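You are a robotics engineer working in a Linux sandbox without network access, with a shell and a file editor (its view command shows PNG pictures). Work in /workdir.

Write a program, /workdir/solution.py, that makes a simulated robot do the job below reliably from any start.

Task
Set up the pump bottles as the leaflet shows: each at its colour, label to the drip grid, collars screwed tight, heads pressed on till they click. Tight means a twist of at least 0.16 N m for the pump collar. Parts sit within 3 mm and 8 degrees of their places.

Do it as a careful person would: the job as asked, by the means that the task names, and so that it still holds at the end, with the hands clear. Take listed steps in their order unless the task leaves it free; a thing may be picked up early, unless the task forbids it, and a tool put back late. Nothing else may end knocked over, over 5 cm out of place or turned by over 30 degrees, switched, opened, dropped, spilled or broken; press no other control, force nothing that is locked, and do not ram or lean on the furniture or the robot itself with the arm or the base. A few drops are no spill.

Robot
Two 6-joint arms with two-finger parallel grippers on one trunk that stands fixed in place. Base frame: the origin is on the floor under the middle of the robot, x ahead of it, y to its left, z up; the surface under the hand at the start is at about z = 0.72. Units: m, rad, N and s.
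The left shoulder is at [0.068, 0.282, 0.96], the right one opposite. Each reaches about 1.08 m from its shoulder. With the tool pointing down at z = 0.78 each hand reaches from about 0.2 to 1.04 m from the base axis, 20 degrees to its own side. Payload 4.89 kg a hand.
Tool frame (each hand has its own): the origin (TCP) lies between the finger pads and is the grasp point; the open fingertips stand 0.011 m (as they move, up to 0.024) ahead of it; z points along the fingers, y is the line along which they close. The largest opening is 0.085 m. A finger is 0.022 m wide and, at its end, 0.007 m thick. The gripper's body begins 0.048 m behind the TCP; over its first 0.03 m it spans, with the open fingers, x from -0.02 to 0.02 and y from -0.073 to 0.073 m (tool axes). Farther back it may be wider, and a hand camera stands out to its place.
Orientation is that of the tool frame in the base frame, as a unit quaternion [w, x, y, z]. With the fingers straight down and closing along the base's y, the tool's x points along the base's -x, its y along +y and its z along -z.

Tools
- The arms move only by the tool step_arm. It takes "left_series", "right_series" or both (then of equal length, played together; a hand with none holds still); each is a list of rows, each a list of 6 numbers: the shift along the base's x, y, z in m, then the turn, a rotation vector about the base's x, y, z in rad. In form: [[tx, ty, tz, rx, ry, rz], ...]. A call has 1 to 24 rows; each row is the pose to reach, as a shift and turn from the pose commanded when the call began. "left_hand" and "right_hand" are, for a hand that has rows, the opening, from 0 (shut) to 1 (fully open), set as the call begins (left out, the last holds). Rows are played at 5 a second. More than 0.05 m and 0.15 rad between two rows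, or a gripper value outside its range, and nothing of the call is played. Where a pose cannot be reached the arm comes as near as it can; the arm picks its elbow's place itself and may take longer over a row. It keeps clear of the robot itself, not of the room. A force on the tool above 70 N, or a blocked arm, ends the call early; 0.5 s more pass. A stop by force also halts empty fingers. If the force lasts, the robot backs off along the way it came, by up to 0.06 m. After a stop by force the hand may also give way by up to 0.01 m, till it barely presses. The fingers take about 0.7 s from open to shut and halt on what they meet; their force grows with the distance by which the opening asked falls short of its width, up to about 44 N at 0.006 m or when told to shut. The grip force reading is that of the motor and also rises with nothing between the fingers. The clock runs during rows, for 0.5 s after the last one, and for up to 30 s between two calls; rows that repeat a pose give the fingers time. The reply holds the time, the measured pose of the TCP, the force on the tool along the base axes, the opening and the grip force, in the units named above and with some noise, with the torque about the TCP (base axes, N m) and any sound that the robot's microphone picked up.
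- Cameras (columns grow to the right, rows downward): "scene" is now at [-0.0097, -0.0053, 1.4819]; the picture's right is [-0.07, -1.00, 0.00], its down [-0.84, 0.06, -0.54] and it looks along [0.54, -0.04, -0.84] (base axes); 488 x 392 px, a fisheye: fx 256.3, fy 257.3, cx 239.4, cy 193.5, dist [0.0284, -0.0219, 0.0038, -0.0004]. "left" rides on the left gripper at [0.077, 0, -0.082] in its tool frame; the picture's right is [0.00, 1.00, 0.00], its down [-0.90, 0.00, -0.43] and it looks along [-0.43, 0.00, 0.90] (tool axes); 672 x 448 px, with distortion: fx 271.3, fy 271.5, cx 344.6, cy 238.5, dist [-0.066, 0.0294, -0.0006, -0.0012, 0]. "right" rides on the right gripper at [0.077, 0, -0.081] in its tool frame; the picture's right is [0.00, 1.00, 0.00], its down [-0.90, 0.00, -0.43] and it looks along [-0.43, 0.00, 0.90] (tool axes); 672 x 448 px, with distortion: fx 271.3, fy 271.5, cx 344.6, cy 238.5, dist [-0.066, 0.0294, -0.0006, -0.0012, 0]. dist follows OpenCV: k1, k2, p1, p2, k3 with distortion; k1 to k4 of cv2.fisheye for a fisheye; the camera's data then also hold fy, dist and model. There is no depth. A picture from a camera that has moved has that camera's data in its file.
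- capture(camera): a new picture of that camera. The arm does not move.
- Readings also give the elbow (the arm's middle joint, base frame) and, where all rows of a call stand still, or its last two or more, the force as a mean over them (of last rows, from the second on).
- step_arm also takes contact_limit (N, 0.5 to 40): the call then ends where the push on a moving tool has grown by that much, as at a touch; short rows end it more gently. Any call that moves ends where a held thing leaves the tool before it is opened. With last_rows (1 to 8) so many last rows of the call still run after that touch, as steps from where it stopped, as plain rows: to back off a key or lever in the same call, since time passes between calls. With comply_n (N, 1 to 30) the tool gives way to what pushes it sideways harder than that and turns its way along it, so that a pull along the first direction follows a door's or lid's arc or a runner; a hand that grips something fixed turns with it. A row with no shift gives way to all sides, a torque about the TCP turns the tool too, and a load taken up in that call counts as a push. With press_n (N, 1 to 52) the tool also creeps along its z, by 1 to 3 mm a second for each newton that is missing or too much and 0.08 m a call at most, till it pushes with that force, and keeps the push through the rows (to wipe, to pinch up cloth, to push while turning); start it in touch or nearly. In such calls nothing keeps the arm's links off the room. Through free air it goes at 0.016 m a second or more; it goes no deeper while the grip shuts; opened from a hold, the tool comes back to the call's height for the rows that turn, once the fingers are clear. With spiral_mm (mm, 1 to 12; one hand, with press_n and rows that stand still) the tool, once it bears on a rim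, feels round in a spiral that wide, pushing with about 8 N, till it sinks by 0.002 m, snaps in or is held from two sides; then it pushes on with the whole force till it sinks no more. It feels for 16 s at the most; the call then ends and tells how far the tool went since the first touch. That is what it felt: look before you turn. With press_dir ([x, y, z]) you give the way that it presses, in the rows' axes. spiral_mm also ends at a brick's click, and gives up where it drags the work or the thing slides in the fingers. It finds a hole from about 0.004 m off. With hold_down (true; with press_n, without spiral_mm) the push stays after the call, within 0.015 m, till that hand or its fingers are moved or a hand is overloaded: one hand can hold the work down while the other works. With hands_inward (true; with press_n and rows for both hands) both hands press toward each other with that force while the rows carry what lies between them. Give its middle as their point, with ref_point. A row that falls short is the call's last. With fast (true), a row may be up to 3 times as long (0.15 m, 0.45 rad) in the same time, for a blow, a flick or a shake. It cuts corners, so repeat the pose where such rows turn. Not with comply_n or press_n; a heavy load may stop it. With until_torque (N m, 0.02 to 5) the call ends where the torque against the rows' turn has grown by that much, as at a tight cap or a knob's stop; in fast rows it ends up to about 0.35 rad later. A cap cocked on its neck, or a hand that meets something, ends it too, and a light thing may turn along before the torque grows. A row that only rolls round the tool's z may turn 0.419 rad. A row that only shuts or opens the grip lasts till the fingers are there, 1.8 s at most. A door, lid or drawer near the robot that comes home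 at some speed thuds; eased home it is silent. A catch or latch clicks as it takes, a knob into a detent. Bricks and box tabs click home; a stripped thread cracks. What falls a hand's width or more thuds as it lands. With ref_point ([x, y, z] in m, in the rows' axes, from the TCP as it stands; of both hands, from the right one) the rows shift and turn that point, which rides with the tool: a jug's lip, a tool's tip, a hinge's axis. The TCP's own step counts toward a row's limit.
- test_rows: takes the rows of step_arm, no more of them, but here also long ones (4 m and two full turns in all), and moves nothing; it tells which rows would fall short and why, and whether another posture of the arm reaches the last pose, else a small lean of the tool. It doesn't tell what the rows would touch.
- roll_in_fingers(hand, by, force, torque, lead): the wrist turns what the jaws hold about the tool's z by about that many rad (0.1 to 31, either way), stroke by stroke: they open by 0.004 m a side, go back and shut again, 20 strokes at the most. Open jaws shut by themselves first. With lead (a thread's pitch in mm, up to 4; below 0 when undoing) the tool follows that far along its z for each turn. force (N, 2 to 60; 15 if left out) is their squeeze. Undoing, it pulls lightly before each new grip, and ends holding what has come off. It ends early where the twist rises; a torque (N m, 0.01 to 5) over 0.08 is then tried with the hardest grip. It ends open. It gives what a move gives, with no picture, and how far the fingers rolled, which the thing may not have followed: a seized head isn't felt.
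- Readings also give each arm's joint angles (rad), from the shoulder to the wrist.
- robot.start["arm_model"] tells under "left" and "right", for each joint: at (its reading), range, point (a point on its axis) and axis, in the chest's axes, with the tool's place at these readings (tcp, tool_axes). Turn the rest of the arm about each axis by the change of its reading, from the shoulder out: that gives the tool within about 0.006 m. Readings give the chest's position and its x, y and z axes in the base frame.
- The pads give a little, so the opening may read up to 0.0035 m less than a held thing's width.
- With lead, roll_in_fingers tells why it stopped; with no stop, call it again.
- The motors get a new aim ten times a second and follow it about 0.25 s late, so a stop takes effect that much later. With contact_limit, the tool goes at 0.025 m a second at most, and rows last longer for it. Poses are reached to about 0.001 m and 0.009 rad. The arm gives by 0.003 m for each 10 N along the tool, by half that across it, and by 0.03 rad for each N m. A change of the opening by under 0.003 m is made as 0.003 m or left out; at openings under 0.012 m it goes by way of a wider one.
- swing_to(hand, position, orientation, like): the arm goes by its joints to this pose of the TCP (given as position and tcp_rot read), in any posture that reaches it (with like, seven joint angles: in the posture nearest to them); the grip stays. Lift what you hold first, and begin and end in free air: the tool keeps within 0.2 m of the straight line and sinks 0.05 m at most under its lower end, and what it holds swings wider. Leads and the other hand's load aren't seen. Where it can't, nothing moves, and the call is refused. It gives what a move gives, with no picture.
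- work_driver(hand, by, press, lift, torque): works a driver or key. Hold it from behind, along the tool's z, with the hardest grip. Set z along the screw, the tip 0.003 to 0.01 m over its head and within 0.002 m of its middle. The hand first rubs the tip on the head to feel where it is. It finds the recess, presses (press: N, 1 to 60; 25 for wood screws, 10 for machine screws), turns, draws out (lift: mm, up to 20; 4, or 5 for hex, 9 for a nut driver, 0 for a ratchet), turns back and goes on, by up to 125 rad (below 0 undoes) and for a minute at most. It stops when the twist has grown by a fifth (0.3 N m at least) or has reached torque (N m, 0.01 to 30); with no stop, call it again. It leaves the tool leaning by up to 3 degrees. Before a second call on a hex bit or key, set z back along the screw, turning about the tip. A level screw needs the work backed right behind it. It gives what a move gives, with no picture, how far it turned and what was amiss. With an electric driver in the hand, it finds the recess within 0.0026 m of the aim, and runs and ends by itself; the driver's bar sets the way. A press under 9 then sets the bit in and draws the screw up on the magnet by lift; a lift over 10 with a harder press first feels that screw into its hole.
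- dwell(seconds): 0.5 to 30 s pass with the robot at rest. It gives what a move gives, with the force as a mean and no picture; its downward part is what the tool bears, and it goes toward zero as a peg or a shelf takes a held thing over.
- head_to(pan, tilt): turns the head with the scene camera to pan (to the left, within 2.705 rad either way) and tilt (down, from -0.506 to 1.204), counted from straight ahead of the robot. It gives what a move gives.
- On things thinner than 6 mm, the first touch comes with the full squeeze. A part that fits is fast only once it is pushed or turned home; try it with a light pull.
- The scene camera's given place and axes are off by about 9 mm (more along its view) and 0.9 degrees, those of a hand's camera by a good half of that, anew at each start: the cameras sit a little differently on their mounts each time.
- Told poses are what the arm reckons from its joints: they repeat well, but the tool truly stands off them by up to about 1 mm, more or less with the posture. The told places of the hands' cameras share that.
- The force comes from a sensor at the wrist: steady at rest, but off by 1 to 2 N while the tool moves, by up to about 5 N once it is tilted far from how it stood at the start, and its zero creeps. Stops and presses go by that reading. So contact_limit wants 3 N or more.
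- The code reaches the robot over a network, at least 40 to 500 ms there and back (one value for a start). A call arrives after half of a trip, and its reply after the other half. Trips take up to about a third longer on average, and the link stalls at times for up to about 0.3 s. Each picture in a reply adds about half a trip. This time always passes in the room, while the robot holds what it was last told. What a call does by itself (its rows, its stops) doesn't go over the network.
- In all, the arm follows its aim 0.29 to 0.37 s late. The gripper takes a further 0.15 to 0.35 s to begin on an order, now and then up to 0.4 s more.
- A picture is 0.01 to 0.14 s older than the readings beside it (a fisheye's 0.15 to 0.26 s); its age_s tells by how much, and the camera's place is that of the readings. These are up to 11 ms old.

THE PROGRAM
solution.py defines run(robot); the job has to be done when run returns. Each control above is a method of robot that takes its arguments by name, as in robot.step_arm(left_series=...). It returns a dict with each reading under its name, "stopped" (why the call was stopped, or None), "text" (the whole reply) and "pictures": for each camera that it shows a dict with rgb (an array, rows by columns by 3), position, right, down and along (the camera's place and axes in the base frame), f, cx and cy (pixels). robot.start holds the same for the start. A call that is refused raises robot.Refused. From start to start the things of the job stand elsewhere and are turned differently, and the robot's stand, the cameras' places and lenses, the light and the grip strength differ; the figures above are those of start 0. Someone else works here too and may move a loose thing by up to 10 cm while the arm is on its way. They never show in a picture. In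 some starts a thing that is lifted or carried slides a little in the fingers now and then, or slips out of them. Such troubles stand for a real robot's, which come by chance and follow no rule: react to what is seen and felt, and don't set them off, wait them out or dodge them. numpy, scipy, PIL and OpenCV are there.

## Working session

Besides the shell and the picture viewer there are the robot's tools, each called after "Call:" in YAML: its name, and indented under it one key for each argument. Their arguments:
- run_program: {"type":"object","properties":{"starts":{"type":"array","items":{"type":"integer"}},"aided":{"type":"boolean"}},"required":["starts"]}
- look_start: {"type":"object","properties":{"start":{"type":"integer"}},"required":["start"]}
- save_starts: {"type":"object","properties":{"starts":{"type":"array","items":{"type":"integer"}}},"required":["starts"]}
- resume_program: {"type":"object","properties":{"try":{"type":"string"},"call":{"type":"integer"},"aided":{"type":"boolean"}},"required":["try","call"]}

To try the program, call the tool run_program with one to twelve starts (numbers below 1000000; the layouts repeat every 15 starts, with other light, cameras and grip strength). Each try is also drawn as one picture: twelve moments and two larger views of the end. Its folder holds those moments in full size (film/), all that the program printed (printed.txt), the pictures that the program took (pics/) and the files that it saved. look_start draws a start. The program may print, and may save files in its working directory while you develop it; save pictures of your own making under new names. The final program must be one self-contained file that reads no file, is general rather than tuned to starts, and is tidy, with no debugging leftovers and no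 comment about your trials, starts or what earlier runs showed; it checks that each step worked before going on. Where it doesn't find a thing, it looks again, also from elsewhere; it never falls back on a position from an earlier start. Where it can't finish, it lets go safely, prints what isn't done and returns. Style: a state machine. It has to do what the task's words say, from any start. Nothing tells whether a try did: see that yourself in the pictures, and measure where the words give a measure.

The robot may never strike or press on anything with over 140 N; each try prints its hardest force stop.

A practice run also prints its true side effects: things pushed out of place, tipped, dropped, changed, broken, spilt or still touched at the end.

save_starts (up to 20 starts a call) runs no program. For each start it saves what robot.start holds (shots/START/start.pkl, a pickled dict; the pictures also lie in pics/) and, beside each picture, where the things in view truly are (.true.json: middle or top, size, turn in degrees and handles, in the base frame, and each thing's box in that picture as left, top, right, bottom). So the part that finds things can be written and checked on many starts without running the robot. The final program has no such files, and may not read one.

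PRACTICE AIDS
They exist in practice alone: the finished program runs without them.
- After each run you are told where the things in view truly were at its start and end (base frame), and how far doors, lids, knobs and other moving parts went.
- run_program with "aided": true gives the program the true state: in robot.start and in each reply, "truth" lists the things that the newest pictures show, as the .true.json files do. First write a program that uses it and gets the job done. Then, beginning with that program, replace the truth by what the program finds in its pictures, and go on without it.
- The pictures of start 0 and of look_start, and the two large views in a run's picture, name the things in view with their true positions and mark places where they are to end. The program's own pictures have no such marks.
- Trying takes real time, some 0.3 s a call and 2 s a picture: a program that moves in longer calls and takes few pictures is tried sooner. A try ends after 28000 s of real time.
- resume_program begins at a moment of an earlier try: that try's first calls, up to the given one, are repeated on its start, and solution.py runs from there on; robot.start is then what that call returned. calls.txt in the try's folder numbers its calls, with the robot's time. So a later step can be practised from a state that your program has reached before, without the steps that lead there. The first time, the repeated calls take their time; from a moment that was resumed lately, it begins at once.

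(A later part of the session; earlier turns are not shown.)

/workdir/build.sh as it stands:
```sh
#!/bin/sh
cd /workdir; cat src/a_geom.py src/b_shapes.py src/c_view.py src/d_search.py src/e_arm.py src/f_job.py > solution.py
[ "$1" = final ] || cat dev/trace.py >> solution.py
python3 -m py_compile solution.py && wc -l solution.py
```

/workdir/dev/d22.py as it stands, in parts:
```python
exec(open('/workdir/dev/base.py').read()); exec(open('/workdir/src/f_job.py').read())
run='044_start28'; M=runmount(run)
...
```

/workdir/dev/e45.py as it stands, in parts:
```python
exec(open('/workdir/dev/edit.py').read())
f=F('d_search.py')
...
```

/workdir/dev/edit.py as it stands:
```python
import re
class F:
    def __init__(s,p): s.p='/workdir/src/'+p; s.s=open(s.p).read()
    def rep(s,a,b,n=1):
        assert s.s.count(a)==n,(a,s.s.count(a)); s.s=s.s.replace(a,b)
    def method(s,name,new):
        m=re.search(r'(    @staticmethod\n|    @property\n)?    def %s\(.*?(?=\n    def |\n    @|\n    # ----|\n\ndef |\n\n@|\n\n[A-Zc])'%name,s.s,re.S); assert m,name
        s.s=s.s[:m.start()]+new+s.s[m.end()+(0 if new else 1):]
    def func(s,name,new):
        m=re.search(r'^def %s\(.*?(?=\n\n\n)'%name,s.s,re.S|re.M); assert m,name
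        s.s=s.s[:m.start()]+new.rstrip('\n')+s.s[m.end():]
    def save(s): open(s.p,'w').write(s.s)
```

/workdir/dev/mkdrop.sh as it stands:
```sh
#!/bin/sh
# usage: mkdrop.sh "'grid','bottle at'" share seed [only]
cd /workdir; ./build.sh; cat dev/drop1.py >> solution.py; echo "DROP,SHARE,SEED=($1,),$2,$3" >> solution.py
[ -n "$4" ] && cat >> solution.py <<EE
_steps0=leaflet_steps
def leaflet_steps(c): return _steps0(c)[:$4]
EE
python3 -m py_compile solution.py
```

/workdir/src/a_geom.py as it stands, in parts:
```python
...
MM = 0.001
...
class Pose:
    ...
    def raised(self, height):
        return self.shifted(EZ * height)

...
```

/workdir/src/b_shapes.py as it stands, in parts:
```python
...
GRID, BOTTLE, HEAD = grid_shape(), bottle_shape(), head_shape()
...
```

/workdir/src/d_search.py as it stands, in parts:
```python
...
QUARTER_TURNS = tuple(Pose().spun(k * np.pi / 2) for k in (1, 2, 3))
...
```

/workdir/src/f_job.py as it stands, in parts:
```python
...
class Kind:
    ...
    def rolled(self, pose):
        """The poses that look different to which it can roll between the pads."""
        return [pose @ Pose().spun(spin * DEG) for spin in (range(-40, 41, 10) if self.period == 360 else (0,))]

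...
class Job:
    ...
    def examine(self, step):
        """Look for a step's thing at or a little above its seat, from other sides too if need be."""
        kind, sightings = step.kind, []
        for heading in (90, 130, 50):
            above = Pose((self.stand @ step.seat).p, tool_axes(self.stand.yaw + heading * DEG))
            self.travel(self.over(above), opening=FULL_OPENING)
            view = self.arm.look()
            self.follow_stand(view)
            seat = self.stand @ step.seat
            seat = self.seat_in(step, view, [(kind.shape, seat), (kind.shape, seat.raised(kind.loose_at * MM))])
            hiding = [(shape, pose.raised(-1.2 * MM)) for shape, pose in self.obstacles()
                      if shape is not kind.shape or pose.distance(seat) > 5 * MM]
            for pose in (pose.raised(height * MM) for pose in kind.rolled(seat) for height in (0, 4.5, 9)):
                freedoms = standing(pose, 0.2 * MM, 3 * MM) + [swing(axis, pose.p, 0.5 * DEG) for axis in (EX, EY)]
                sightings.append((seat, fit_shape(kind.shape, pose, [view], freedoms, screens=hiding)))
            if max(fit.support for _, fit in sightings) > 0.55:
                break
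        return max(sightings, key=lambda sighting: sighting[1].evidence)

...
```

```bash
cd /workdir; grep -h 'exam BOTTLE' runs/040_start{36,39,40}/trace.txt; cat > dev/e46.py <<'E'
exec(open('/workdir/dev/edit.py').read())
f=F('f_job.py')
f.rep('''            for pose in (pose.raised(height * MM) for pose in kind.rolled(seat) for height in (0, 4.5, 9)):
''','''            poses = [seat, *(seat @ other for other in QUARTER_TURNS)] if kind.shape is BOTTLE else kind.rolled(seat)
            for pose in (pose.raised(height * MM) for pose in poses for height in (0, 4.5, 9)):
''')
f.save()
E
python3 dev/e46.py; cat dev/drop1.py; cat dev/rec.py
```

```text
    exam BOTTLE d [-0.1  0.   0.5] [-0.1 -0.1 -0.3] n 227 s 0.88
    exam BOTTLE d [-0.1  0.1  0.4] [-0.3 -0.  -0.6] n 227 s 0.94
    exam BOTTLE d [ 0.  -0.1 -0.3] [0.3 0.  0.8] n 227 s 0.88
    exam BOTTLE d [0.  0.  0.3] [-0.1  0.1 -0.2] n 228 s 0.82
    exam BOTTLE d [-0.1  0.   0.2] [-0.1 -0.1 -0.1] n 224 s 0.92
    exam BOTTLE d [-0.  -0.  -0.2] [ 0.1 -0.  -0.4] n 224 s 0.80
    exam BOTTLE d [-0.1 -0.   0.2] [ 0.  -0.1 -0.3] n 224 s 0.96
    exam BOTTLE d [-0.  -0.1  0.2] [0.1 0.  0.2] n 224 s 0.96
    exam BOTTLE d [-0.1  0.   0. ] [-0.  -0.1 -0.7] n 227 s 0.90


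# ---- dev: let chosen things go once somewhere on their way, as if they had slipped out
_rng=[None]; _dropped=set(); _carry0,_give0=Job.carry,Job.give_up
def _carry(s):
    if _rng[0] is None: _rng[0]=np.random.default_rng(int(abs(s.stand.p[0])*1e7)%100000+SEED)
    rng=_rng[0]
    if s.step.name in _dropped or not any(k in s.step.name for k in DROP): return _carry0(s)
    _dropped.add(s.step.name)
    if rng.random()>SHARE: return _carry0(s)
    orig=Arm.step
    def step(a,rows,opening=None,**o):
        Arm.step=orig; rows=np.array(rows); k=int(rng.integers(0,max(len(rows)-4,1)))
        if k: orig(a,rows[:k])
        orig(a,rows[k:k+4]-(rows[k-1] if k else 0),opening=gape(s.plan.width))
        orig(a,np.zeros((1,6)),opening=0.0)
        _say('DROPPED at row',k,'of',len(rows)); raise Stopped('forced drop')
    Arm.step=step
    return _carry0(s)
def _give(s):
    _give0(s)
    if s.step is None or s.step.done: return State.DONE
    waiting=[x for x in s.steps if not x.done]; step=s.step if s.step in waiting else waiting[0]
    _say('ABANDONED',step.name); print('ABANDONED',step.name)
    s.steps=[x for x in s.steps if x is not step and not (x.place is step.place and not x.done)]
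    s.visits.clear(); s.shunned.clear(); return State.SURVEY
Job.carry,Job.give_up=_carry,_give
exec(open('/workdir/dev/base.py').read())
SH={k:v for k,v in list(globals().items()) if isinstance(v,Shape)}
def TK(r): return {'GRID':GRID_TUMBLED,'INSERT':INSERT_TUMBLED,'COLLAR':COLLAR_TUMBLED,'HEAD':HEAD_TUMBLED}.get(r['shape']) or bottle_tumbled(r['feature'])
def records(run):
    d=glob.glob(f'/workdir/runs/{run}*')[0]
    return pickle.load(open(d+'/tumbled.pkl','rb'))
def recscene(run,r):
    d=glob.glob(f'/workdir/runs/{run}*')[0]
    L=[int(l.split()[0][1:]) for l in open(d+'/trace.txt') if l.rstrip().endswith(' look')]
    calls=[c for c in L if c<=r['call']][-r['n']:]
    V=[mkview(runpic(run,c),Pose(*r['mount'])) for c in calls]
    return V,[(SH[n],Pose(p,R)) for n,p,R in r['screens']],[Pose(*h) for h in r['hints']]
```

```bash
cd /workdir; dev/mkdrop.sh "'insert in','collar tight','head clicked'" 0.45 3
```

```text
2042 solution.py
```

Call:
run_program:
  starts: [16,17,20,21,22,24]

```text
start 16: the program ran to its end; ended at 2202 s after 673 calls; force stops 0; side effects: none; picture: runs/045_start16/film.png
truly, at the start (base frame, m): bamboo bottle stand middle [0.684, 0.075, 0.74], turned -117.0 degrees; teal bottle middle [0.966, 0.251, 0.781], turned -134.0 degrees; pump insert middle [0.603, -0.136, 0.786], turned -135.0 degrees; orange bottle middle [0.916, 0.199, 0.781], turned -134.0 degrees; pump insert middle [0.557, -0.182, 0.786], turned -135.0 degrees; purple bottle middle [1.016, 0.304, 0.781], turned -134.0 degrees; pump insert middle [0.511, -0.228, 0.786], turned -135.0 degrees; drip grid middle [0.905, 0.334, 0.731], turned 44.0 degrees; pump collar middle [0.542, -0.071, 0.732], turned -135.0 degrees; pump head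 middle [0.485, -0.014, 0.733], turned -135.0 degrees; pump collar middle [0.494, -0.119, 0.732], turned -135.0 degrees; pump head middle [0.437, -0.062, 0.733], turned -135.0 degrees; pump collar middle [0.445, -0.167, 0.732], turned -135.0 degrees; pump head middle [0.389, -0.111, 0.733], turned -135.0 degrees; pump parts tray middle [0.497, -0.122, 0.766], turned -135.0 degrees; pump bottle leaflet middle [0.954, -0.131, 0.853], turned -128.0 degrees
truly, at the end (base frame, m): bamboo bottle stand middle [0.684, 0.075, 0.74], turned -117.0 degrees; teal bottle middle [0.747, 0.127, 0.789], turned -119.0 degrees; pump insert middle [0.747, 0.127, 0.819], turned -111.0 degrees; orange bottle middle [0.713, 0.06, 0.789], turned -118.0 degrees; pump insert middle [0.713, 0.06, 0.819], turned -101.0 degrees; purple bottle middle [0.678, -0.007, 0.789], turned -117.0 degrees; pump insert middle [0.678, -0.007, 0.819], turned 62.0 degrees; drip grid middle [0.646, 0.095, 0.739], turned 62.0 degrees; pump collar middle [0.867, 0.303, 0.74], turned 180.0 degrees; pump head middle [0.485, -0.014, 0.733], turned -135.0 degrees; pump collar middle [0.747, 0.127, 0.842], turned -126.0 degrees; pump head middle [0.739, 0.131, 0.877], turned -119.0 degrees; pump collar middle [0.497, -0.12, 0.74], turned -28.0 degrees; pump head middle [0.389, -0.111, 0.733], turned -135.0 degrees; pump bottle leaflet middle [0.954, -0.131, 0.853], turned -128.0 degrees; empty bottle tray middle [0.922, 0.293, 0.728], turned -134.0 degrees
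Interrupted in CARRY: forced drop
Interrupted in CARRY: forced drop
Interrupted in CARRY: forced drop
Interrupted in LOOK_AROUND: row 1 steps farther than a row can; nothing moved
Interrupted in CARRY: forced drop
ABANDONED collar tight on the orange bottle
ABANDONED collar tight on the purple bottle
The pump bottles are set up.

start 17: the program ran to its end; ended at 1773 s after 675 calls; force stops 0; side effects: none; picture: runs/045_start17/film.png
truly, at the start (base frame, m): bamboo bottle stand middle [0.734, 0.083, 0.74], turned -115.0 degrees; teal bottle middle [1.036, 0.274, 0.781], turned -139.0 degrees; pump insert middle [0.604, -0.139, 0.786], turned -137.0 degrees; orange bottle middle [0.981, 0.227, 0.781], turned -139.0 degrees; pump insert middle [0.556, -0.183, 0.786], turned -137.0 degrees; purple bottle middle [1.091, 0.322, 0.781], turned -139.0 degrees; pump insert middle [0.509, -0.228, 0.786], turned -137.0 degrees; drip grid middle [0.957, 0.365, 0.731], turned -139.0 degrees; pump collar middle [0.545, -0.071, 0.732], turned -137.0 degrees; pump head middle [0.491, -0.013, 0.733], turned -137.0 degrees; pump collar middle [0.557, -0.124, 0.732], turned 130.0 degrees; pump head middle [0.441, -0.059, 0.733], turned -137.0 degrees; pump collar middle [0.445, -0.164, 0.732], turned -137.0 degrees; pump head middle [0.391, -0.105, 0.733], turned -137.0 degrees; pump parts tray middle [0.499, -0.121, 0.766], turned -137.0 degrees; pump bottle leaflet middle [0.963, -0.143, 0.853], turned -138.0 degrees
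truly, at the end (base frame, m): bamboo bottle stand middle [0.735, 0.083, 0.74], turned -115.0 degrees; teal bottle middle [0.796, 0.137, 0.789], turned -117.0 degrees; pump insert middle [0.733, 0.002, 0.819], turned -30.0 degrees; orange bottle middle [0.764, 0.069, 0.789], turned -117.0 degrees; pump insert middle [0.797, 0.137, 0.819], turned -119.0 degrees; purple bottle middle [0.733, 0.002, 0.789], turned -115.0 degrees; pump insert middle [0.764, 0.069, 0.819], turned -121.0 degrees; drip grid middle [0.696, 0.102, 0.739], turned -116.0 degrees; pump collar middle [0.796, 0.137, 0.842], turned -140.0 degrees; pump head middle [0.788, 0.142, 0.877], turned -118.0 degrees; pump collar middle [0.733, 0.002, 0.842], turned 142.0 degrees; pump head middle [0.484, -0.107, 0.733], turned -139.0 degrees; pump collar middle [0.764, 0.069, 0.842], turned -127.0 degrees; pump head middle [0.756, 0.074, 0.877], turned -118.0 degrees; pump bottle leaflet middle [0.963, -0.143, 0.853], turned -138.0 degrees
Interrupted in CARRY: forced drop
Interrupted in CARRY: forced drop
ABANDONED head clicked onto the purple bottle
The pump bottles are set up.

start 20: the program ran to its end; ended at 1979 s after 588 calls; force stops 0; side effects: none; picture: runs/045_start20/film.png
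truly, at the start (base frame, m): bamboo bottle stand middle [0.704, 0.101, 0.74], turned -143.0 degrees; teal bottle middle [0.963, 0.247, 0.781], turned -140.0 degrees; pump insert middle [0.599, -0.129, 0.786], turned -133.0 degrees; orange bottle middle [0.908, 0.2, 0.781], turned -140.0 degrees; pump insert middle [0.555, -0.177, 0.786], turned -133.0 degrees; purple bottle middle [1.019, 0.294, 0.781], turned -140.0 degrees; pump insert middle [0.51, -0.224, 0.786], turned -133.0 degrees; drip grid middle [0.902, 0.334, 0.731], turned -104.0 degrees; pump collar middle [0.534, -0.066, 0.732], turned -133.0 degrees; pump head middle [0.476, -0.012, 0.733], turned -133.0 degrees; pump collar middle [0.488, -0.116, 0.732], turned -133.0 degrees; pump head middle [0.43, -0.062, 0.733], turned -133.0 degrees; pump collar middle [0.442, -0.166, 0.732], turned -133.0 degrees; pump head middle [0.384, -0.112, 0.733], turned -133.0 degrees; pump parts tray middle [0.492, -0.119, 0.766], turned -133.0 degrees; empty bottle tray middle [0.924, 0.293, 0.728], turned -140.0 degrees
truly, at the end (base frame, m): bamboo bottle stand middle [0.704, 0.101, 0.74], turned -143.0 degrees; teal bottle middle [0.783, 0.121, 0.789], turned -145.0 degrees; pump insert middle [0.783, 0.121, 0.819], turned -128.0 degrees; orange bottle middle [0.723, 0.076, 0.789], turned -143.0 degrees; pump insert middle [0.724, 0.075, 0.819], turned -100.0 degrees; purple bottle middle [0.663, 0.031, 0.789], turned -144.0 degrees; pump insert middle [0.522, -0.198, 0.733], turned -90.0 degrees; drip grid middle [0.678, 0.136, 0.739], turned 37.0 degrees; pump collar middle [0.783, 0.121, 0.842], turned -152.0 degrees; pump head middle [0.476, -0.012, 0.733], turned -133.0 degrees; pump collar middle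 [0.487, -0.198, 0.74], turned 89.0 degrees; pump head middle [0.777, 0.129, 0.877], turned -145.0 degrees; pump collar middle [0.441, -0.007, 0.74], turned 46.0 degrees; pump head middle [0.384, -0.112, 0.733], turned -133.0 degrees; pump bottle leaflet middle [0.963, -0.073, 0.853], turned -136.0 degrees; empty bottle tray middle [0.924, 0.293, 0.728], turned -140.0 degrees
Interrupted in CARRY: forced drop
Interrupted in CARRY: forced drop
No way to take the insert where it is.
No way to take the insert where it is.
No way to take the insert where it is.
ABANDONED insert in the purple bottle
Interrupted in CARRY: forced drop
Interrupted in CARRY: forced drop
ABANDONED collar tight on the orange bottle
The pump bottles are set up.

start 21: the program ran to its end; ended at 1094 s after 476 calls; force stops 12, the hardest at 79 N; side effects: none; picture: runs/045_start21/film.png
truly, at the start (base frame, m): bamboo bottle stand middle [0.724, 0.122, 0.74], turned -122.0 degrees; teal bottle middle [0.976, 0.267, 0.781], turned -138.0 degrees; pump insert middle [0.6, -0.131, 0.786], turned -133.0 degrees; orange bottle middle [0.921, 0.219, 0.781], turned -138.0 degrees; pump insert middle [0.556, -0.179, 0.786], turned -133.0 degrees; purple bottle middle [1.03, 0.316, 0.781], turned -138.0 degrees; pump insert middle [0.512, -0.227, 0.786], turned -133.0 degrees; drip grid middle [0.896, 0.357, 0.731], turned -138.0 degrees; pump collar middle [0.536, -0.068, 0.732], turned -133.0 degrees; pump head middle [0.477, -0.014, 0.733], turned -133.0 degrees; pump collar middle [0.49, -0.118, 0.732], turned -133.0 degrees; pump head middle [0.431, -0.064, 0.733], turned -133.0 degrees; pump collar middle [0.444, -0.168, 0.732], turned -133.0 degrees; pump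 head middle [0.385, -0.115, 0.733], turned -133.0 degrees; pump parts tray middle [0.493, -0.122, 0.766], turned -133.0 degrees
truly, at the end (base frame, m): bamboo bottle stand middle [0.724, 0.122, 0.74], turned -122.0 degrees; teal bottle middle [0.791, 0.169, 0.789], turned -123.0 degrees; pump insert middle [0.753, 0.105, 0.819], turned -92.0 degrees; orange bottle middle [0.752, 0.106, 0.789], turned -122.0 degrees; pump insert middle [0.791, 0.169, 0.819], turned -121.0 degrees; purple bottle middle [0.711, 0.042, 0.789], turned -123.0 degrees; pump insert middle [0.712, 0.042, 0.819], turned -120.0 degrees; drip grid middle [0.688, 0.145, 0.739], turned -122.0 degrees; pump collar middle [0.711, 0.042, 0.842], turned -144.0 degrees; pump head middle [0.783, 0.174, 0.877], turned -123.0 degrees; pump collar middle [0.791, 0.169, 0.842], turned -128.0 degrees; pump head middle [0.599, -0.116, 0.732], turned 163.0 degrees; pump collar middle [0.497, -0.128, 0.732], turned -125.0 degrees; pump head middle [0.704, 0.047, 0.877], turned -123.0 degrees; pump bottle leaflet middle [0.967, -0.129, 0.853], turned -132.0 degrees; pump parts tray middle [0.493, -0.122, 0.766], turned -132.0 degrees
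Interrupted in CARRY: forced drop
Interrupted in SEAT: stopped in row 7 (left hand): the force on the tool passed its limit at 78 N (the readings are from after the stop); the commanded pose is now the measured one
Interrupted in SEAT: stopped in row 7 (left hand): the force on the tool passed its limit at 76 N (the readings are from after the stop); the commanded pose is now the measured one
Interrupted in SEAT: stopped in row 3 (left hand): the force on the tool passed its limit at 70 N (the readings are from after the stop); the commanded pose is now the measured one
Interrupted in SEAT: stopped in row 7 (left hand): the force on the tool passed its limit at 79 N (the readings are from after the stop); the commanded pose is now the measured one
Interrupted in SEAT: stopped in row 6 (left hand): the force on the tool passed its limit at 76 N (the readings are from after the stop); the commanded pose is now the measured one
Interrupted in SEAT: stopped in row 7 (left hand): the force on the tool passed its limit at 75 N (the readings are from after the stop); the commanded pose is now the measured one
Interrupted in SEAT: stopped in row 7 (left hand): the force on the tool passed its limit at 76 N (the readings are from after the stop); the commanded pose is now the measured one
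Interrupted in SEAT: stopped in row 6 (left hand): the force on the tool passed its limit at 76 N (the readings are from after the stop); the commanded pose is now the measured one
Interrupted in SEAT: stopped in row 6 (left hand): the force on the tool passed its limit at 77 N (the readings are from after the stop); the commanded pose is now the measured one
Interrupted in SEAT: stopped in row 6 (left hand): the force on the tool passed its limit at 77 N (the readings are from after the stop); the commanded pose is now the measured one
Interrupted in SEAT: stopped in row 6 (left hand): the force on the tool passed its limit at 74 N (the readings are from after the stop); the commanded pose is now the measured one
Interrupted in SEAT: stopped in row 6 (left hand): the force on the tool passed its limit at 75 N (the readings are from after the stop); the commanded pose is now the measured one
ABANDONED insert in the orange bottle
Interrupted in CARRY: forced drop
Interrupted in CARRY: forced drop
The pump bottles are set up.

start 22: the program ran to its end; ended at 1520 s after 532 calls; force stops 0; side effects: none; picture: runs/045_start22/film.png
truly, at the start (base frame, m): bamboo bottle stand middle [0.769, 0.066, 0.74], turned -127.0 degrees; teal bottle middle [1.027, 0.215, 0.781], turned -136.0 degrees; pump insert middle [0.64, -0.168, 0.786], turned -131.0 degrees; orange bottle middle [0.974, 0.164, 0.781], turned -136.0 degrees; pump insert middle [0.598, -0.217, 0.786], turned -131.0 degrees; purple bottle middle [1.079, 0.265, 0.781], turned -136.0 degrees; pump insert middle [0.555, -0.266, 0.786], turned -131.0 degrees; drip grid middle [0.943, 0.301, 0.731], turned -136.0 degrees; pump collar middle [0.575, -0.106, 0.732], turned -131.0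 degrees; pump head middle [0.515, -0.054, 0.733], turned -131.0 degrees; pump collar middle [0.53, -0.157, 0.732], turned -131.0 degrees; pump head middle [0.47, -0.105, 0.733], turned -131.0 degrees; pump collar middle [0.485, -0.209, 0.732], turned -131.0 degrees; pump head middle [0.425, -0.156, 0.733], turned -131.0 degrees; pump parts tray middle [0.534, -0.161, 0.766], turned -131.0 degrees
truly, at the end (base frame, m): bamboo bottle stand middle [0.769, 0.066, 0.74], turned -127.0 degrees; teal bottle middle [0.84, 0.107, 0.789], turned -129.0 degrees; pump insert middle [0.84, 0.107, 0.819], turned -141.0 degrees; orange bottle middle [0.795, 0.047, 0.789], turned -129.0 degrees; pump insert middle [0.795, 0.047, 0.819], turned -125.0 degrees; purple bottle middle [0.75, -0.013, 0.789], turned -127.0 degrees; pump insert middle [0.718, -0.146, 0.729], turned -123.0 degrees; drip grid middle [0.736, 0.093, 0.739], turned -127.0 degrees; pump collar middle [0.84, 0.107, 0.842], turned -149.0 degrees; pump head middle [0.515, -0.054, 0.733], turned -131.0 degrees; pump collar middle [0.795, 0.047, 0.842], turned -133.0 degrees; pump head middle [0.833, 0.113, 0.877], turned -130.0 degrees; pump collar middle [0.528, -0.158, 0.74], turned -32.0 degrees; pump head middle [0.787, 0.053, 0.877], turned -129.0 degrees; pump bottle leaflet middle [0.986, -0.138, 0.853], turned -130.0 degrees
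Interrupted in CARRY: forced drop
Interrupted in CARRY: forced drop
ABANDONED collar tight on the purple bottle
The pump bottles are set up.

start 24: the program ran to its end; ended at 1564 s after 585 calls; force stops 0; side effects: pb head1 on the floor; picture: runs/045_start24/film.png
truly, at the start (base frame, m): bamboo bottle stand middle [0.733, 0.03, 0.74], turned -141.0 degrees; teal bottle middle [1.032, 0.231, 0.781], turned -138.0 degrees; pump insert middle [0.639, -0.172, 0.786], turned -135.0 degrees; orange bottle middle [0.978, 0.183, 0.781], turned -138.0 degrees; pump insert middle [0.593, -0.218, 0.786], turned -135.0 degrees; purple bottle middle [1.086, 0.28, 0.781], turned -138.0 degrees; pump insert middle [0.547, -0.264, 0.786], turned -135.0 degrees; drip grid middle [0.952, 0.321, 0.731], turned -138.0 degrees; pump collar middle [0.577, -0.106, 0.732], turned -135.0 degrees; pump head middle [0.521, -0.05, 0.733], turned -135.0 degrees; pump collar middle [0.529, -0.154, 0.732], turned -135.0 degrees; pump head middle [0.473, -0.098, 0.733], turned -135.0 degrees; pump collar middle [0.481, -0.202, 0.732], turned -135.0 degrees; pump head middle [0.425, -0.146, 0.733], turned -135.0 degrees; pump parts tray middle [0.532, -0.158, 0.766], turned -135.0 degrees; empty bottle tray middle [0.992, 0.276, 0.728], turned -138.0 degrees
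truly, at the end (base frame, m): bamboo bottle stand middle [0.733, 0.03, 0.74], turned -141.0 degrees; teal bottle middle [0.811, 0.052, 0.789], turned -143.0 degrees; pump insert middle [0.811, 0.052, 0.819], turned -160.0 degrees; orange bottle middle [0.753, 0.005, 0.789], turned -142.0 degrees; pump insert middle [0.753, 0.005, 0.819], turned -156.0 degrees; purple bottle middle [0.694, -0.042, 0.789], turned -141.0 degrees; pump insert middle [0.694, -0.042, 0.819], turned -161.0 degrees; drip grid middle [0.706, 0.064, 0.739], turned -141.0 degrees; pump collar middle [0.719, 0.059, 0.754], turned -113.0 degrees; pump head middle [0.747, 0.012, 0.877], turned -143.0 degrees; pump collar middle [0.811, 0.052, 0.842], turned -152.0 degrees; pump collar middle [0.753, 0.005, 0.842], turned -154.0 degrees; pump head middle [0.805, 0.06, 0.877], turned -143.0 degrees; pump bottle leaflet middle [0.994, -0.132, 0.853], turned -140.0 degrees; pump parts tray middle [0.532, -0.158, 0.766], turned -135.0 degrees
Interrupted in CARRY: forced drop
Interrupted in CARRY: forced drop
ABANDONED collar tight on the purple bottle
Interrupted in CARRY: forced drop
The pump bottles are set up.
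```

```bash
cd /workdir; for s in 16 17 20 21 22 24; do echo "== $s"; grep -nE 'DROPPED|ABANDONED|^CHOOSE 1 ' runs/045_start$s/trace.txt | cut -c1-60 | tr '\n' ';' | sed 's/CHOOSE 1 //g; s/ bottle//g'; echo; done
```

```text
== 16
52:;121:drip grid in its frame;157:orange at its tab;193:teal at its tab;228:purple at its tab;246:DROPPED at row 1 of 13;296:insert in the teal;334:insert in the orange;352:DROPPED at row 3 of 12;452:insert in the purple;470:DROPPED at row 4 of 15;640:collar tight on the teal;658:DROPPED at row 10 of 16;942:ABANDONED collar tight on the orange;969:collar tight on the orange;1270:ABANDONED collar tight on the purple;1294:collar tight on the orange;1354:head clicked onto the teal;
== 17
52:;85:drip grid in its frame;119:orange at its tab;153:teal at its tab;187:purple at its tab;205:DROPPED at row 7 of 14;270:insert in the teal;307:insert in the orange;385:insert in the purple;469:collar tight on the teal;557:collar tight on the orange;642:collar tight on the purple;705:head clicked onto the teal;723:DROPPED at row 1 of 17;843:head clicked onto the orange;1084:ABANDONED head clicked onto the purple;1107:head clicked onto the purple;
== 20
52:;86:drip grid in its frame;120:orange at its tab;154:teal at its tab;188:purple at its tab;224:insert in the teal;242:DROPPED at row 3 of 13;340:insert in the orange;358:DROPPED at row 2 of 13;616:ABANDONED insert in the purple;641:insert in the purple;659:DROPPED at row 4 of 17;768:collar tight on the teal;786:DROPPED at row 3 of 17;1071:ABANDONED collar tight on the orange;1095:collar tight on the orange;1154:head clicked onto the teal;
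== 21
52:;86:drip grid in its frame;122:orange at its tab;158:teal at its tab;195:purple at its tab;213:DROPPED at row 8 of 14;283:insert in the teal;489:ABANDONED insert in the orange;515:insert in the orange;555:insert in the purple;646:collar tight on the teal;664:DROPPED at row 4 of 16;763:collar tight on the purple;825:head clicked onto the teal;843:DROPPED at row 5 of 16;917:head clicked onto the purple;
== 22
52:;85:drip grid in its frame;119:orange at its tab;154:teal at its tab;188:purple at its tab;224:insert in the teal;260:insert in the orange;278:DROPPED at row 6 of 13;296:insert in the purple;391:collar tight on the teal;476:collar tight on the orange;499:DROPPED at row 10 of 15;796:ABANDONED collar tight on the purple;820:collar tight on the purple;900:head clicked onto the teal;961:head clicked onto the orange;
== 24
52:;86:drip grid in its frame;120:orange at its tab;154:teal at its tab;189:purple at its tab;225:insert in the teal;262:insert in the orange;301:insert in the purple;319:DROPPED at row 9 of 15;448:collar tight on the teal;466:DROPPED at row 3 of 16;564:collar tight on the orange;849:ABANDONED collar tight on the purple;873:collar tight on the purple;891:DROPPED at row 10 of 17;981:head clicked onto the teal;1073:head clicked onto the orange;
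```

```bash
cd /workdir; cat dev/seg.sh; awk '/DROPPED/{n++} n>=1' runs/045_start21/trace.txt | grep -vE 'look$' | cut -c1-190 | head -75
```

```text
#!/bin/sh
# seg.sh RUN 'start regex' [n-th match] [lines]
awk -v pat="$2" -v n="${3:-1}" '$0~pat{c++} c>=n' runs/$1/trace.txt | sed 's/; the commanded.*//; s/stopped in row [0-9]* : //' | cut -c1-${5:-150} | head -${4:-50}
DROPPED at row 8 of 14
RECOVER 1 insert in the teal bottle
VERIFY 1 insert in the teal bottle
  #103 t241 r3   [ 790.7  170.  1023.4] j-0.41 F [0.1, 0.5, -0.9] Tz -0.01 o0.0 
  #104 t244 r8 o=85  [790.5 170.2 895. ] j-0.40 F [0.1, 0.6, -0.2] Tz 0.00 o85.2 
    fit STAND+4 d [-0.  -0.  -0.3] [ 0.  0. -0.] n 1294 s 0.63
    find STAND+4 1.1s [723.9 123.4 719.7] y-121.8 l0.0 n1294 s0.63
    fit BOTTLE+0 d [-0.4  0.   0. ] [ 0.   0.  -1.2] n 121 s 0.88
  #106 t249 r10 o=85  [790.7 170.2 894.3] j0.30 F [-0.1, 0.2, -0.2] Tz 0.00 o85.2 
    fit STAND+4 d [ 0.1 -0.3  0.2] [ 0.  0. -0.] n 1250 s 0.58
    find STAND+4 1.0s [723.9 123.2 720. ] y-121.8 l0.0 n1250 s0.58
    fit BOTTLE+0 d [-0.2  0.2 -0. ] [ 0.   0.  -0.7] n 107 s 0.85
  #108 t255 r16 o=85  [790.6 170.2 894.2] j-1.10 F [-0.3, 0.3, 0.0] Tz 0.00 o85.2 
    fit STAND+4 d [ 0.  -0.  -0.3] [ 0.   0.  -0.2] n 1158 s 0.61
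    find STAND+4 0.9s [723.9 123.1 719.6] y-122.0 l0.0 n1158 s0.61
    fit BOTTLE+0 d [-0.3  0.3 -0. ] [ 0.  0. -1.] n 109 s 0.79
    exam INSERT d [0.  0.  0.5] [-0.  0.  0.] n 96 s 0.34
LOOK_AROUND 1 insert in the teal bottle
  #110 t259 r10 o=85  [793.  177.3 935.5] j-1.76 F [0.0, 0.2, -0.5] Tz -0.01 o85.2 
  #112 t264 r18 o=85  [783.  170.2 935.8] j0.00 F [0.3, 0.8, -0.3] Tz 0.02 o85.2 
  #114 t269 r18 o=85  [791.  162.5 935.9] j1.76 F [-0.1, 0.5, -0.2] Tz 0.02 o85.2 
    fit STAND+4 d [0.2 0.2 0.1] [0.  0.  0.2] n 1317 s 0.60
    find STAND+4 0.8s [724.1 123.3 719.7] y-121.8 l0.0 n1317 s0.60
    find INSERT_TOP 0.8s 
    tumbled INSERT 16.1s 
CHOOSE 2 insert in the teal bottle
APPROACH 2 insert in the teal bottle
    plan 0.1s [ 556.1 -178.2  813. ] y0.0 l0.0 heading -45 tilt -0 stretch 0.677 roll -0.08 cost 0.1 w 14.0
  #116 t293 r24 o=23  [ 555.9 -179.   894.1] j-0.07 F [0.3, 0.3, -0.4] Tz 0.01 o23.2 
    find INSERT_TOP 0.1s [ 556.6 -178.7  813. ] y-135.0 l0.0 n98 s0.81
GRASP 2 insert in the teal bottle
  #118 t296 r5  conta=5 [ 556.2 -178.7  871.6] j-0.08 F [0.1, 0.5, 0.1] Tz 0.02 o23.2 
    fit INSERT_TOP d [ 0.4 -0.1 -0. ] [0. 0. 0.] n 96 s 0.74
    fit INSERT_TOP d [ 0.1  0.1 -0.7] [0. 0. 0.] n 163 s 0.75
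  #120 t299 r10  conta=5 [ 556.7 -178.9  841.9] j-0.08 F [-0.1, 0.5, 0.1] Tz 0.03 o23.2 
  #121 t301 r1 o=0  [ 556.7 -178.9  842. ] j-0.08 F [-0.4, 0.5, 0.2] Tz 0.03 o14.0 
  #122 t303 r7   [ 556.7 -178.7  936.5] j-0.08 F [-0.2, 0.4, -0.4] Tz -0.01 o14.0 
CARRY 2 insert in the teal bottle
  #123 t307 r16   [791.  170.3 983.8] j-0.40 F [0.2, 0.5, -0.4] Tz 0.01 o14.0 
    load INSERT d [0.8 0.6 0.1] [ 0.1  0.2 -0.1] n 142 firm 0.58 best 0.67
    fit STAND+4 d [-0.1  0.  -0. ] [ 0.  0. -0.] n 1337 s 0.68
    find STAND+4 0.8s [724.  123.3 719.7] y-121.9 l0.0 n1337 s0.69
SEAT 1 insert in the teal bottle
  #125 t310 r3   [791.5 169.  968.5] j-0.40 F [0.2, 0.7, -0.1] Tz 0.01 o14.0 
    load INSERT d [0.1 0.1 0. ] [ 0. -0.  0.] n 142 firm 0.89 best 0.91
    fit STAND+4 d [ 0.  -0.1  0.1] [ 0.  0. -0.] n 1327 s 0.70
    find STAND+4 0.8s [724.  123.2 719.8] y-121.9 l0.0 n1327 s0.70
    fit BOTTLE+0 d [-0.2  0.1  0. ] [ 0.  0. -1.] n 217 s 0.97
  #127 t313 r4   [791.3 169.1 961.8] j-0.40 F [-0.4, 0.4, -0.1] Tz 0.00 o14.0 
  #128 t318 r21  conta=4 [790.9 168.5 880.7] j-0.41 F [0.1, 0.3, 0.2] Tz 0.03 o14.0 
  #129 t321 r12  conta=4 [791.2 168.3 875. ] j-0.41 F [0.0, 0.3, 0.4] Tz 0.00 o14.0 stopped in row 11 : touch; the commanded pose now lies on the row's line, as far along as the tool got
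  #130 t322 r1 o=23  [791.2 168.3 875. ] j-0.41 F [0.3, 0.2, -0.3] Tz 0.00 o23.2 
VERIFY 2 insert in the teal bottle
  #131 t324 r3   [790.8 168.3 915. ] j-0.41 F [0.0, 0.6, 0.0] Tz 0.01 o23.2 
  #132 t326 r5 o=85  [790.9 169.7 894. ] j-0.40 F [0.0, 0.4, 0.2] Tz 0.02 o85.2 
    fit STAND+4 d [ 0.   0.  -0.1] [0.  0.  0.1] n 1284 s 0.59
    find STAND+4 1.1s [724.  123.2 719.8] y-121.9 l0.0 n1284 s0.59
    fit BOTTLE+0 d [-0.4  0.1  0. ] [ 0.   0.  -1.1] n 124 s 0.94
    exam INSERT d [-0.1 -0.1  1.7] [ 0.1 -0.1  0. ] n 95 s 0.93
CHOOSE 1 insert in the teal bottle
APPROACH 1 insert in the orange bottle
    plan 0.1s [ 512.2 -226.1  813. ] y0.0 l0.0 heading -45 tilt -0 stretch 0.688 roll 0.00 cost 0.0 w 14.0
  #134 t332 r17 o=23  [ 512.  -226.4  925.6] j0.00 F [0.2, 0.6, -0.5] Tz 0.01 o23.2 
    find INSERT_TOP 0.1s [ 512.5 -226.4  813. ] y-135.0 l0.0 n100 s0.76
GRASP 1 insert in the orange bottle
  #136 t336 r9  conta=5 [ 513.3 -226.1  872. ] j0.00 F [0.2, 0.1, -0.1] Tz 0.01 o23.2 
    fit INSERT_TOP d [ 0.3 -0.6 -0.3] [0. 0. 0.] n 97 s 0.63
    fit INSERT_TOP d [ 0.1 -0.3 -0.2] [0. 0. 0.] n 197 s 0.68
  #138 t339 r10  conta=5 [ 513.1 -226.7  841.7] j0.00 F [0.1, -0.1, 0.0] Tz 0.01 o23.2 
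  #139 t341 r1 o=0  [ 513.  -226.7  841.8] j0.01 F [-0.2, 0.2, 0.3] Tz 0.01 o14.0 
  #140 t343 r7   [ 512.6 -226.5  936.6] j0.01 F [-0.1, 0.4, -1.0] Tz -0.01 o14.0 
CARRY 1 insert in the orange bottle
  #141 t347 r16   [ 750.9  106.3 1014.3] j-0.31 F [0.2, 0.2, -0.4] Tz 0.03 o14.0 
    load INSERT d [0.8 0.7 0.1] [ 0.2  0.1 -0. ] n 142 firm 0.85 best 0.85
    fit STAND+5 d [ 0.1 -0.4  0. ] [ 0.  0. -0.] n 1344 s 0.64
```

```bash
cd /workdir; grep -lE 'left the tool|leaves the tool|no longer|slipped|has left|held thing' runs/*/trace.txt | tr '\n' ' '; echo; grep -h 'Interrupted' runs/*/printed.txt | sed 's/[0-9]\+/N/g' | sort | uniq -c | sort -rn | cut -c1-200
```

```text
runs/019_start1/trace.txt runs/019_start6/trace.txt runs/040_start18/trace.txt runs/040_start32/trace.txt 
     22 Interrupted in CARRY: forced drop
     12 Interrupted in SEAT: stopped in row N (left hand): the force on the tool passed its limit at N N (the readings are from after the stop); the commanded pose is now the measured one
      3 Interrupted in GRASP: stopped in row N (left hand): the held thing left the tool; the commanded pose is now the measured one
      1 Interrupted in LOOK_AROUND: row N steps farther than a row can; nothing moved
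      1 Interrupted in CARRY: the arm fell short
      1 Interrupted in CARRY: stopped in row N (left hand): the held thing left the tool; the commanded pose is now the measured one
      1 Interrupted in CARRY: row N steps farther than a row can; nothing moved
```

```bash
cd /workdir; for r in 019_start1 019_start6 040_start18 040_start32; do echo == $r; grep -B4 -A14 'held thing left' runs/$r/trace.txt | grep -v 'look$' | cut -c1-170 | head -24; done
```

```text
== 019_start1
    fit BOTTLE d [-0.2  0.1 -0.1] [0. 0. 0.] n 245 s 0.89
    fit BOTTLE d [-0.2  0.   0. ] [0. 0. 0.] n 490 s 0.88
  #43 t128 r10  conta=5 [910.4 199.  850. ] j0.04 F [-0.8, 0.9, -1.0] Tz -0.01 o33.5 
  #44 t130 r1 o=0  [910.3 199.  850.3] j0.04 F [-0.6, 0.9, 0.0] Tz 0.01 o23.6 
  #45 t132 r3   [910.2 198.8 880.4] j0.04 F [-0.9, 0.7, -1.4] Tz -0.02 o0.0 stopped in row 3 : the held thing left the tool; the commanded pose is now the measured one
RECOVER 1 orange bottle at its tab
  #46 t133 r5   [910.2 198.9 920.7] j0.04 F [-0.6, 0.9, -0.9] Tz -0.04 o0.0 
LOOK_AROUND 1 orange bottle at its tab
  #47 t137 r10 o=85  [ 874.7  214.5 1049. ] j-0.62 F [0.0, 0.1, -0.1] Tz -0.01 o85.3 
  #49 t141 r14 o=85  [ 869.4  202.1 1048. ] j0.61 F [0.1, 0.4, -0.3] Tz -0.02 o85.3 
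    fit STAND+1 d [0.2 0.5 0.1] [ 0.   0.  -0.1] n 202 s 0.82
    find BOTTLE 0.9s [914.8 198.8 724.2] y-135.0 l0.0 n508 s0.94
CHOOSE 2 orange bottle at its tab
APPROACH 2 orange bottle at its tab
    plan 0.0s [914.8 198.8 724.2] y-135.0 l0.0 heading -5 tilt 20 stretch 0.696
  #51 t146 r10 o=33  [901.8 199.5 895.2] j0.02 F [-0.5, 0.9, -0.6] Tz -0.01 o33.5 
== 019_start6
  #26 t92 r7  conta=5 [895.9 356.6 753.8] j0.65 F [0.2, 0.5, 0.5] Tz 0.02 o45.1 
  #27 t94 r1 o=0  [895.9 356.5 754. ] j0.65 F [0.3, 0.2, 0.1] Tz 0.02 o35.9 
  #28 t96 r3   [895.6 356.4 783.6] j0.65 F [0.2, 0.0, -0.5] Tz -0.01 o35.9 
CARRY 1 drip grid in its frame
  #29 t98 r14   [803.2 263.  900.3] j0.88 F [0.1, 0.5, -0.5] Tz -0.01 o24.8 heard: thud stopped in row 7 : the held thing left the tool; the commanded pose is now the mea
RECOVER 1 drip grid in its frame
  #30 t100 r5   [802.7 262.7 940.1] j0.88 F [-0.5, 0.7, -0.5] Tz 0.00 o0.0 
LOOK_AROUND 1 drip grid in its frame
  #31 t104 r16 o=85  [792.9 270.9 943. ] j-0.62 F [0.5, 0.4, -0.1] Tz 0.00 o85.3 
  #33 t108 r14 o=85  [791.7 256.5 942.5] j0.61 F [0.9, 0.9, 0.0] Tz 0.00 o85.3 
    fit STAND+0 d [-0.1 -0.3 -0.1] [0. 0. 0.] n 373 s 0.86
    find GRID 1.8s [847.4 301.5 724.1] y47.6 l0.0 n610 s0.57
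CHOOSE 2 drip grid in its frame
APPROACH 2 drip grid in its frame
    plan 0.0s [847.4 301.5 724.1] y-132.4 l0.0 heading 48 tilt 0 stretch 0.686
  #35 t114 r7 o=45  [847.8 301.6 892.9] j0.81 F [0.2, 0.2, 0.5] Tz 0.01 o45.1 
== 040_start18
    fit GRID d [ 0.5 -0.  -0.6] [ 0.   0.  -0.1] n 302 s 0.95
    fit GRID d [ 0.4  0.  -0.6] [ 0.   0.  -0.1] n 610 s 0.92
  #26 t88 r10  conta=5 [981.2 434.8 755. ] j0.65 F [0.5, 0.3, -0.3] Tz 0.01 o45.3 
  #27 t90 r1 o=0  [981.3 434.7 754.6] j0.65 F [-0.6, -0.7, -0.1] Tz 0.08 o36.0 
  #28 t92 r3   [981.4 434.5 784.7] j0.65 F [0.1, 0.0, -1.8] Tz -0.01 o0.0 stopped in row 3 : the held thing left the tool; the commanded pose is now the measured one
RECOVER 1 drip grid in its frame
  #29 t93 r5   [977.2 434.3 824.5] j0.65 F [0.7, 0.6, -0.7] Tz -0.01 o0.0 
LOOK_AROUND 1 drip grid in its frame
  #30 t99 r24 o=85  [942.6 442.  936.1] j-1.76 F [0.4, -0.3, -1.3] Tz 0.00 o85.3 
  #31 t100 r1 o=85  [942.6 442.  936.1] j-1.76 F [0.1, -0.8, -0.9] Tz -0.01 o85.3 
  #33 t104 r18 o=85  [941.7 434.3 935.1] j0.00 F [0.3, 0.2, -0.9] Tz 0.01 o85.3 
  #35 t109 r18 o=85  [941.4 428.1 935.5] j1.74 F [0.3, 0.2, -0.6] Tz 0.00 o85.3 
    fit STAND+0 d [-0.3 -0.3 -0. ] [0.  0.  0.1] n 93 s 0.90
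    find STAND+0 0.1s [766.2 150.1 719.7] y-136.0 l0.0 n93 s0.90
    find GRID 3.0s [982.6 435.1 723.9] y46.0 l0.0 n918 s0.75
    tumbled GRID 9.3s [979.7 431.2 724. ] y45.8 l1.0 n918 s0.78
== 040_start32
    fit BOTTLE d [-0.1  0.1  0.2] [0. 0. 0.] n 235 s 0.91
    fit BOTTLE d [-0.1  0.   0.2] [0. 0. 0.] n 472 s 0.92
  #43 t120 r10  conta=5 [975.2 227.  849.8] j-0.10 F [-0.2, 0.7, 0.5] Tz 0.01 o32.8 
  #44 t122 r1 o=0  [975.4 227.2 850.3] j-0.10 F [0.2, 0.4, 1.2] Tz 0.04 o23.7 
  #45 t123 r3   [975.9 227.2 880. ] j-0.10 F [0.4, 1.3, 0.2] Tz -0.06 o0.0 stopped in row 3 : the held thing left the tool; the commanded pose is now the measured one
RECOVER 1 orange bottle at its tab
  #46 t125 r5   [975.5 227.2 919.8] j-0.10 F [0.9, 0.5, -0.4] Tz -0.01 o0.0 
LOOK_AROUND 1 orange bottle at its tab
  #47 t130 r18 o=85  [923.4 244.5 935.9] j-1.76 F [0.1, 0.2, -0.2] Tz 0.02 o85.3 
  #49 t135 r18 o=85  [922.7 237.5 935.7] j-0.01 F [0.0, 0.6, -0.5] Tz -0.01 o85.3 
  #51 t139 r18 o=85  [922.9 231.2 935.3] j1.74 F [-0.5, 0.8, -1.1] Tz -0.01 o85.3 
    fit STAND+1 d [-0.8 -0.3  0. ] [0. 0. 0.] n 136 s 0.99
    find STAND+1 0.1s [733.8  82.4 720.2] y-115.4 l0.0 n136 s0.99
    find BOTTLE 1.9s [980.9 226.6 724.6] y-143.3 l0.0 n710 s0.91
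CHOOSE 2 orange bottle at its tab
APPROACH 2 orange bottle at its tab
```

```bash
cd /workdir; sed -n '655,945p' runs/045_start16/trace.txt | grep -vE 'look$|find STAND|fit STAND|find TRAY|find LEAF' | cut -c1-190 | grep -vE '^  #.* r[0-9]+ +o=85' | head -120
```

```text
  #341 t914 r10   [623.8 -14.2 928.6] j-0.12 F [0.0, -0.5, -0.8] Tz 0.02 o32.4 
  #342 t916 r4 o=41  [713.3  61.7 928.5] j-0.17 F [0.0, -0.5, -0.6] Tz 0.02 o41.2 heard: thud
  #343 t917 r1 o=0  [713.1  61.5 928.4] j-0.17 F [0.1, -0.3, -0.7] Tz 0.02 o0.0 
DROPPED at row 10 of 16
RECOVER 1 collar tight on the orange bottle
VERIFY 1 collar tight on the orange bottle
  #344 t919 r3   [713.2  61.6 968.4] j-0.17 F [0.4, -0.2, -0.6] Tz 0.02 o0.0 
    fit BOTTLE+1 d [-0.1 -0.1  0. ] [ 0.   0.  -0.4] n 146 s 0.90
    fit BOTTLE+1 d [ 0.2 -0.1  0. ] [ 0.   0.  -0.7] n 133 s 0.88
    fit BOTTLE+1 d [ 0.1 -0.2  0. ] [ 0.   0.  -0.2] n 132 s 0.74
    exam COLLAR_TOP d [-0.   0.   5.8] [-0.  -0.1 -0. ] n 58 s 0.28
LOOK_AROUND 1 collar tight on the orange bottle
    find COLLAR_TOP 0.5s 
    tumbled COLLAR 9.3s [582.5  84.1 737. ] y172.9 l177.8 n421 s0.96
CHOOSE 2 collar tight on the orange bottle
APPROACH 2 collar tight on the orange bottle
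LOOK_AROUND 2 collar tight on the orange bottle
    find COLLAR_TOP 0.5s 
    tumbled COLLAR 9.0s [582.5  84.2 736.7] y178.7 l179.2 n420 s0.93
CHOOSE 3 collar tight on the orange bottle
APPROACH 3 collar tight on the orange bottle
    plan 4.5s [582.5  84.2 736.7] y178.7 l179.2 heading -32 tilt 30 stretch 0.391 roll -0.23 cost 5.6 w 32.0
  #364 t994 r24 o=41  [535.8 114.1 928.5] j-0.26 F [0.5, -0.6, -0.1] Tz 0.05 o41.2 
GRASP 2 collar tight on the orange bottle
  #365 t1002 r22  conta=5 [569.2  92.6 778.6] j-0.24 F [0.3, -0.3, -0.1] Tz 0.05 o41.2 
    fit COLLAR d [-0.2 -0.2  0.2] [ 0.8 -0.4 -0. ] n 141 s 0.72
    fit COLLAR d [-0.1 -0.2  0.2] [ 0.7 -0.4  0. ] n 560 s 0.88
  #367 t1005 r10  conta=5 [576.4  86.3 749.1] j-0.22 F [0.7, 0.1, 0.1] Tz 0.02 o41.2 
  #368 t1007 r1 o=0  [576.3  86.3 749.2] j-0.22 F [0.7, 0.1, 0.2] Tz 0.00 o32.4 
  #369 t1008 r2   [576.4  86.5 773.4] j-0.22 F [0.7, -0.5, -0.9] Tz 0.02 o32.4 
CARRY 2 collar tight on the orange bottle
SET_DOWN 1 collar tight on the orange bottle
    layby 3.4s [ 495.9 -108.5  740.8] y120.0 l90.0 heading 60 tilt -60 stretch 0.538 roll 1.22
  #370 t1017 r24   [502.8 -97.5 931.8] j1.21 F [-1.5, -0.2, -3.9] Tz 0.16 o32.4 
  #371 t1018 r1   [502.7 -97.5 931.7] j1.21 F [-1.3, 0.1, -3.8] Tz 0.17 o32.4 
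    load COLLAR d [-0.3 -0.4  0. ] [-0. -0.  0.] n 129 firm 0.84 best 0.84
  #373 t1021 r7   [501.9 -99.4 767.3] j1.23 F [-0.9, -0.6, -3.9] Tz 0.07 o32.4 
  #374 t1024 r15  conta=4 [502.2 -99.6 747. ] j1.23 F [-1.9, -0.5, -2.2] Tz 0.14 o32.4 stopped in row 13 : touch; the commanded pose now lies on the row's line, as far along as the tool got
  #375 t1026 r1 o=41  [502.2 -99.6 747. ] j1.23 F [-1.5, -0.5, -3.7] Tz 0.16 o41.2 
  #376 t1028 r7   [513.8 -78.8 786.7] j1.16 F [-1.6, -0.6, -3.8] Tz 0.14 o41.2 
CHOOSE 4 collar tight on the orange bottle
APPROACH 4 collar tight on the orange bottle
LOOK_AROUND 3 collar tight on the orange bottle
    find COLLAR_TOP 0.4s 
    tumbled COLLAR 8.1s 
CHOOSE 5 collar tight on the orange bottle
SURVEY 1 collar tight on the orange bottle
TAKE_STOCK 1 collar tight on the orange bottle
    find COLLAR_TOP 1.7s 
    find HEAD 2.3s [443.7 -67.6 724. ] y-134.8 l0.0 n167 s0.98 | [491.6 -19.6 724. ] y-135.0 l0.0 n171 s0.93 | [ 395.8 -115.7  724. ] y-134.9 l0.0 n170 s0.93
    find COLLAR_TOP 1.6s 
    tumbled COLLAR 20.0s 
CHOOSE 6 collar tight on the orange bottle
SURVEY 2 collar tight on the orange bottle
TAKE_STOCK 2 collar tight on the orange bottle
    find COLLAR_TOP 1.9s 
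    find HEAD 2.6s [444.  -67.8 723.9] y-135.3 l0.0 n171 s0.98 | [491.9 -19.9 724. ] y-135.6 l0.0 n167 s0.98 | [ 396.  -115.8  723.9] y-135.6 l0.0 n168 s0.95
    find COLLAR_TOP 1.7s 
    tumbled COLLAR 26.3s 
CHOOSE 7 collar tight on the orange bottle
SURVEY 3 collar tight on the orange bottle
TAKE_STOCK 3 collar tight on the orange bottle
    find COLLAR_TOP 2.1s 
    find HEAD 3.1s [491.9 -19.5 723.9] y-135.3 l0.0 n253 s0.96 | [ 395.7 -115.8  723.9] y-135.8 l0.0 n167 s0.95 | [443.8 -67.6 724. ] y-134.6 l0.0 n168 s0.94
    find COLLAR_TOP 2.1s 
    tumbled COLLAR 26.5s 
CHOOSE 8 collar tight on the orange bottle
SURVEY 4 collar tight on the orange bottle
TAKE_STOCK 4 collar tight on the orange bottle
    find COLLAR_TOP 1.4s 
    find HEAD 2.2s [443.7 -67.7 723.9] y-135.1 l0.0 n168 s0.98 | [ 395.7 -115.9  723.9] y-135.5 l0.0 n170 s0.91 | [491.5 -19.8 723.9] y-135.0 l0.0 n171 s0.91
    find COLLAR_TOP 1.3s 
    tumbled COLLAR 22.0s 
CHOOSE 9 collar tight on the orange bottle
SURVEY 5 collar tight on the orange bottle
TAKE_STOCK 5 collar tight on the orange bottle
    find COLLAR_TOP 1.4s 
    find HEAD 2.4s [443.9 -67.8 723.9] y-135.7 l0.0 n171 s0.97 | [492.  -20.  723.9] y-135.7 l0.0 n168 s0.98 | [ 396.  -115.7  723.9] y-135.9 l0.0 n168 s0.92
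    find COLLAR_TOP 1.4s 
    tumbled COLLAR 29.4s 
CHOOSE 10 collar tight on the orange bottle
SURVEY 6 collar tight on the orange bottle
TAKE_STOCK 6 collar tight on the orange bottle
    find COLLAR_TOP 1.7s 
    find HEAD 2.7s [492.  -19.5 723.8] y-135.3 l0.0 n255 s0.94 | [ 395.5 -116.   724. ] y-135.2 l0.0 n168 s0.97 | [443.5 -67.7 724.1] y-134.5 l0.0 n168 s0.96
    find COLLAR_TOP 1.7s 
    tumbled COLLAR 24.5s [867.4 312.9 740.4] y77.5 l90.6 n568 s0.76
CHOOSE 11 collar tight on the orange bottle
APPROACH 5 collar tight on the orange bottle
LOOK_AROUND 4 collar tight on the orange bottle
    find COLLAR_TOP 0.4s 
    tumbled COLLAR 9.4s 
CHOOSE 12 collar tight on the orange bottle
SURVEY 7 collar tight on the orange bottle
TAKE_STOCK 7 collar tight on the orange bottle
    find COLLAR_TOP 2.0s 
    find HEAD 2.4s [443.9 -67.7 724. ] y-134.6 l0.0 n167 s0.95 | [491.8 -19.5 724. ] y-134.6 l0.0 n170 s0.92 | [ 395.9 -115.7  724. ] y-134.3 l0.0 n170 s0.91
    find COLLAR_TOP 2.0s 
    tumbled COLLAR 21.2s 
GIVE_UP 0 collar tight on the orange bottle
  #475 t1456 r5   [ 836.9  487.5 1120. ] j-0.18 F [-0.1, 0.8, -0.4] Tz 0.00 o85.1 
ABANDONED collar tight on the orange bottle
SURVEY 1 collar tight on the orange bottle
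```

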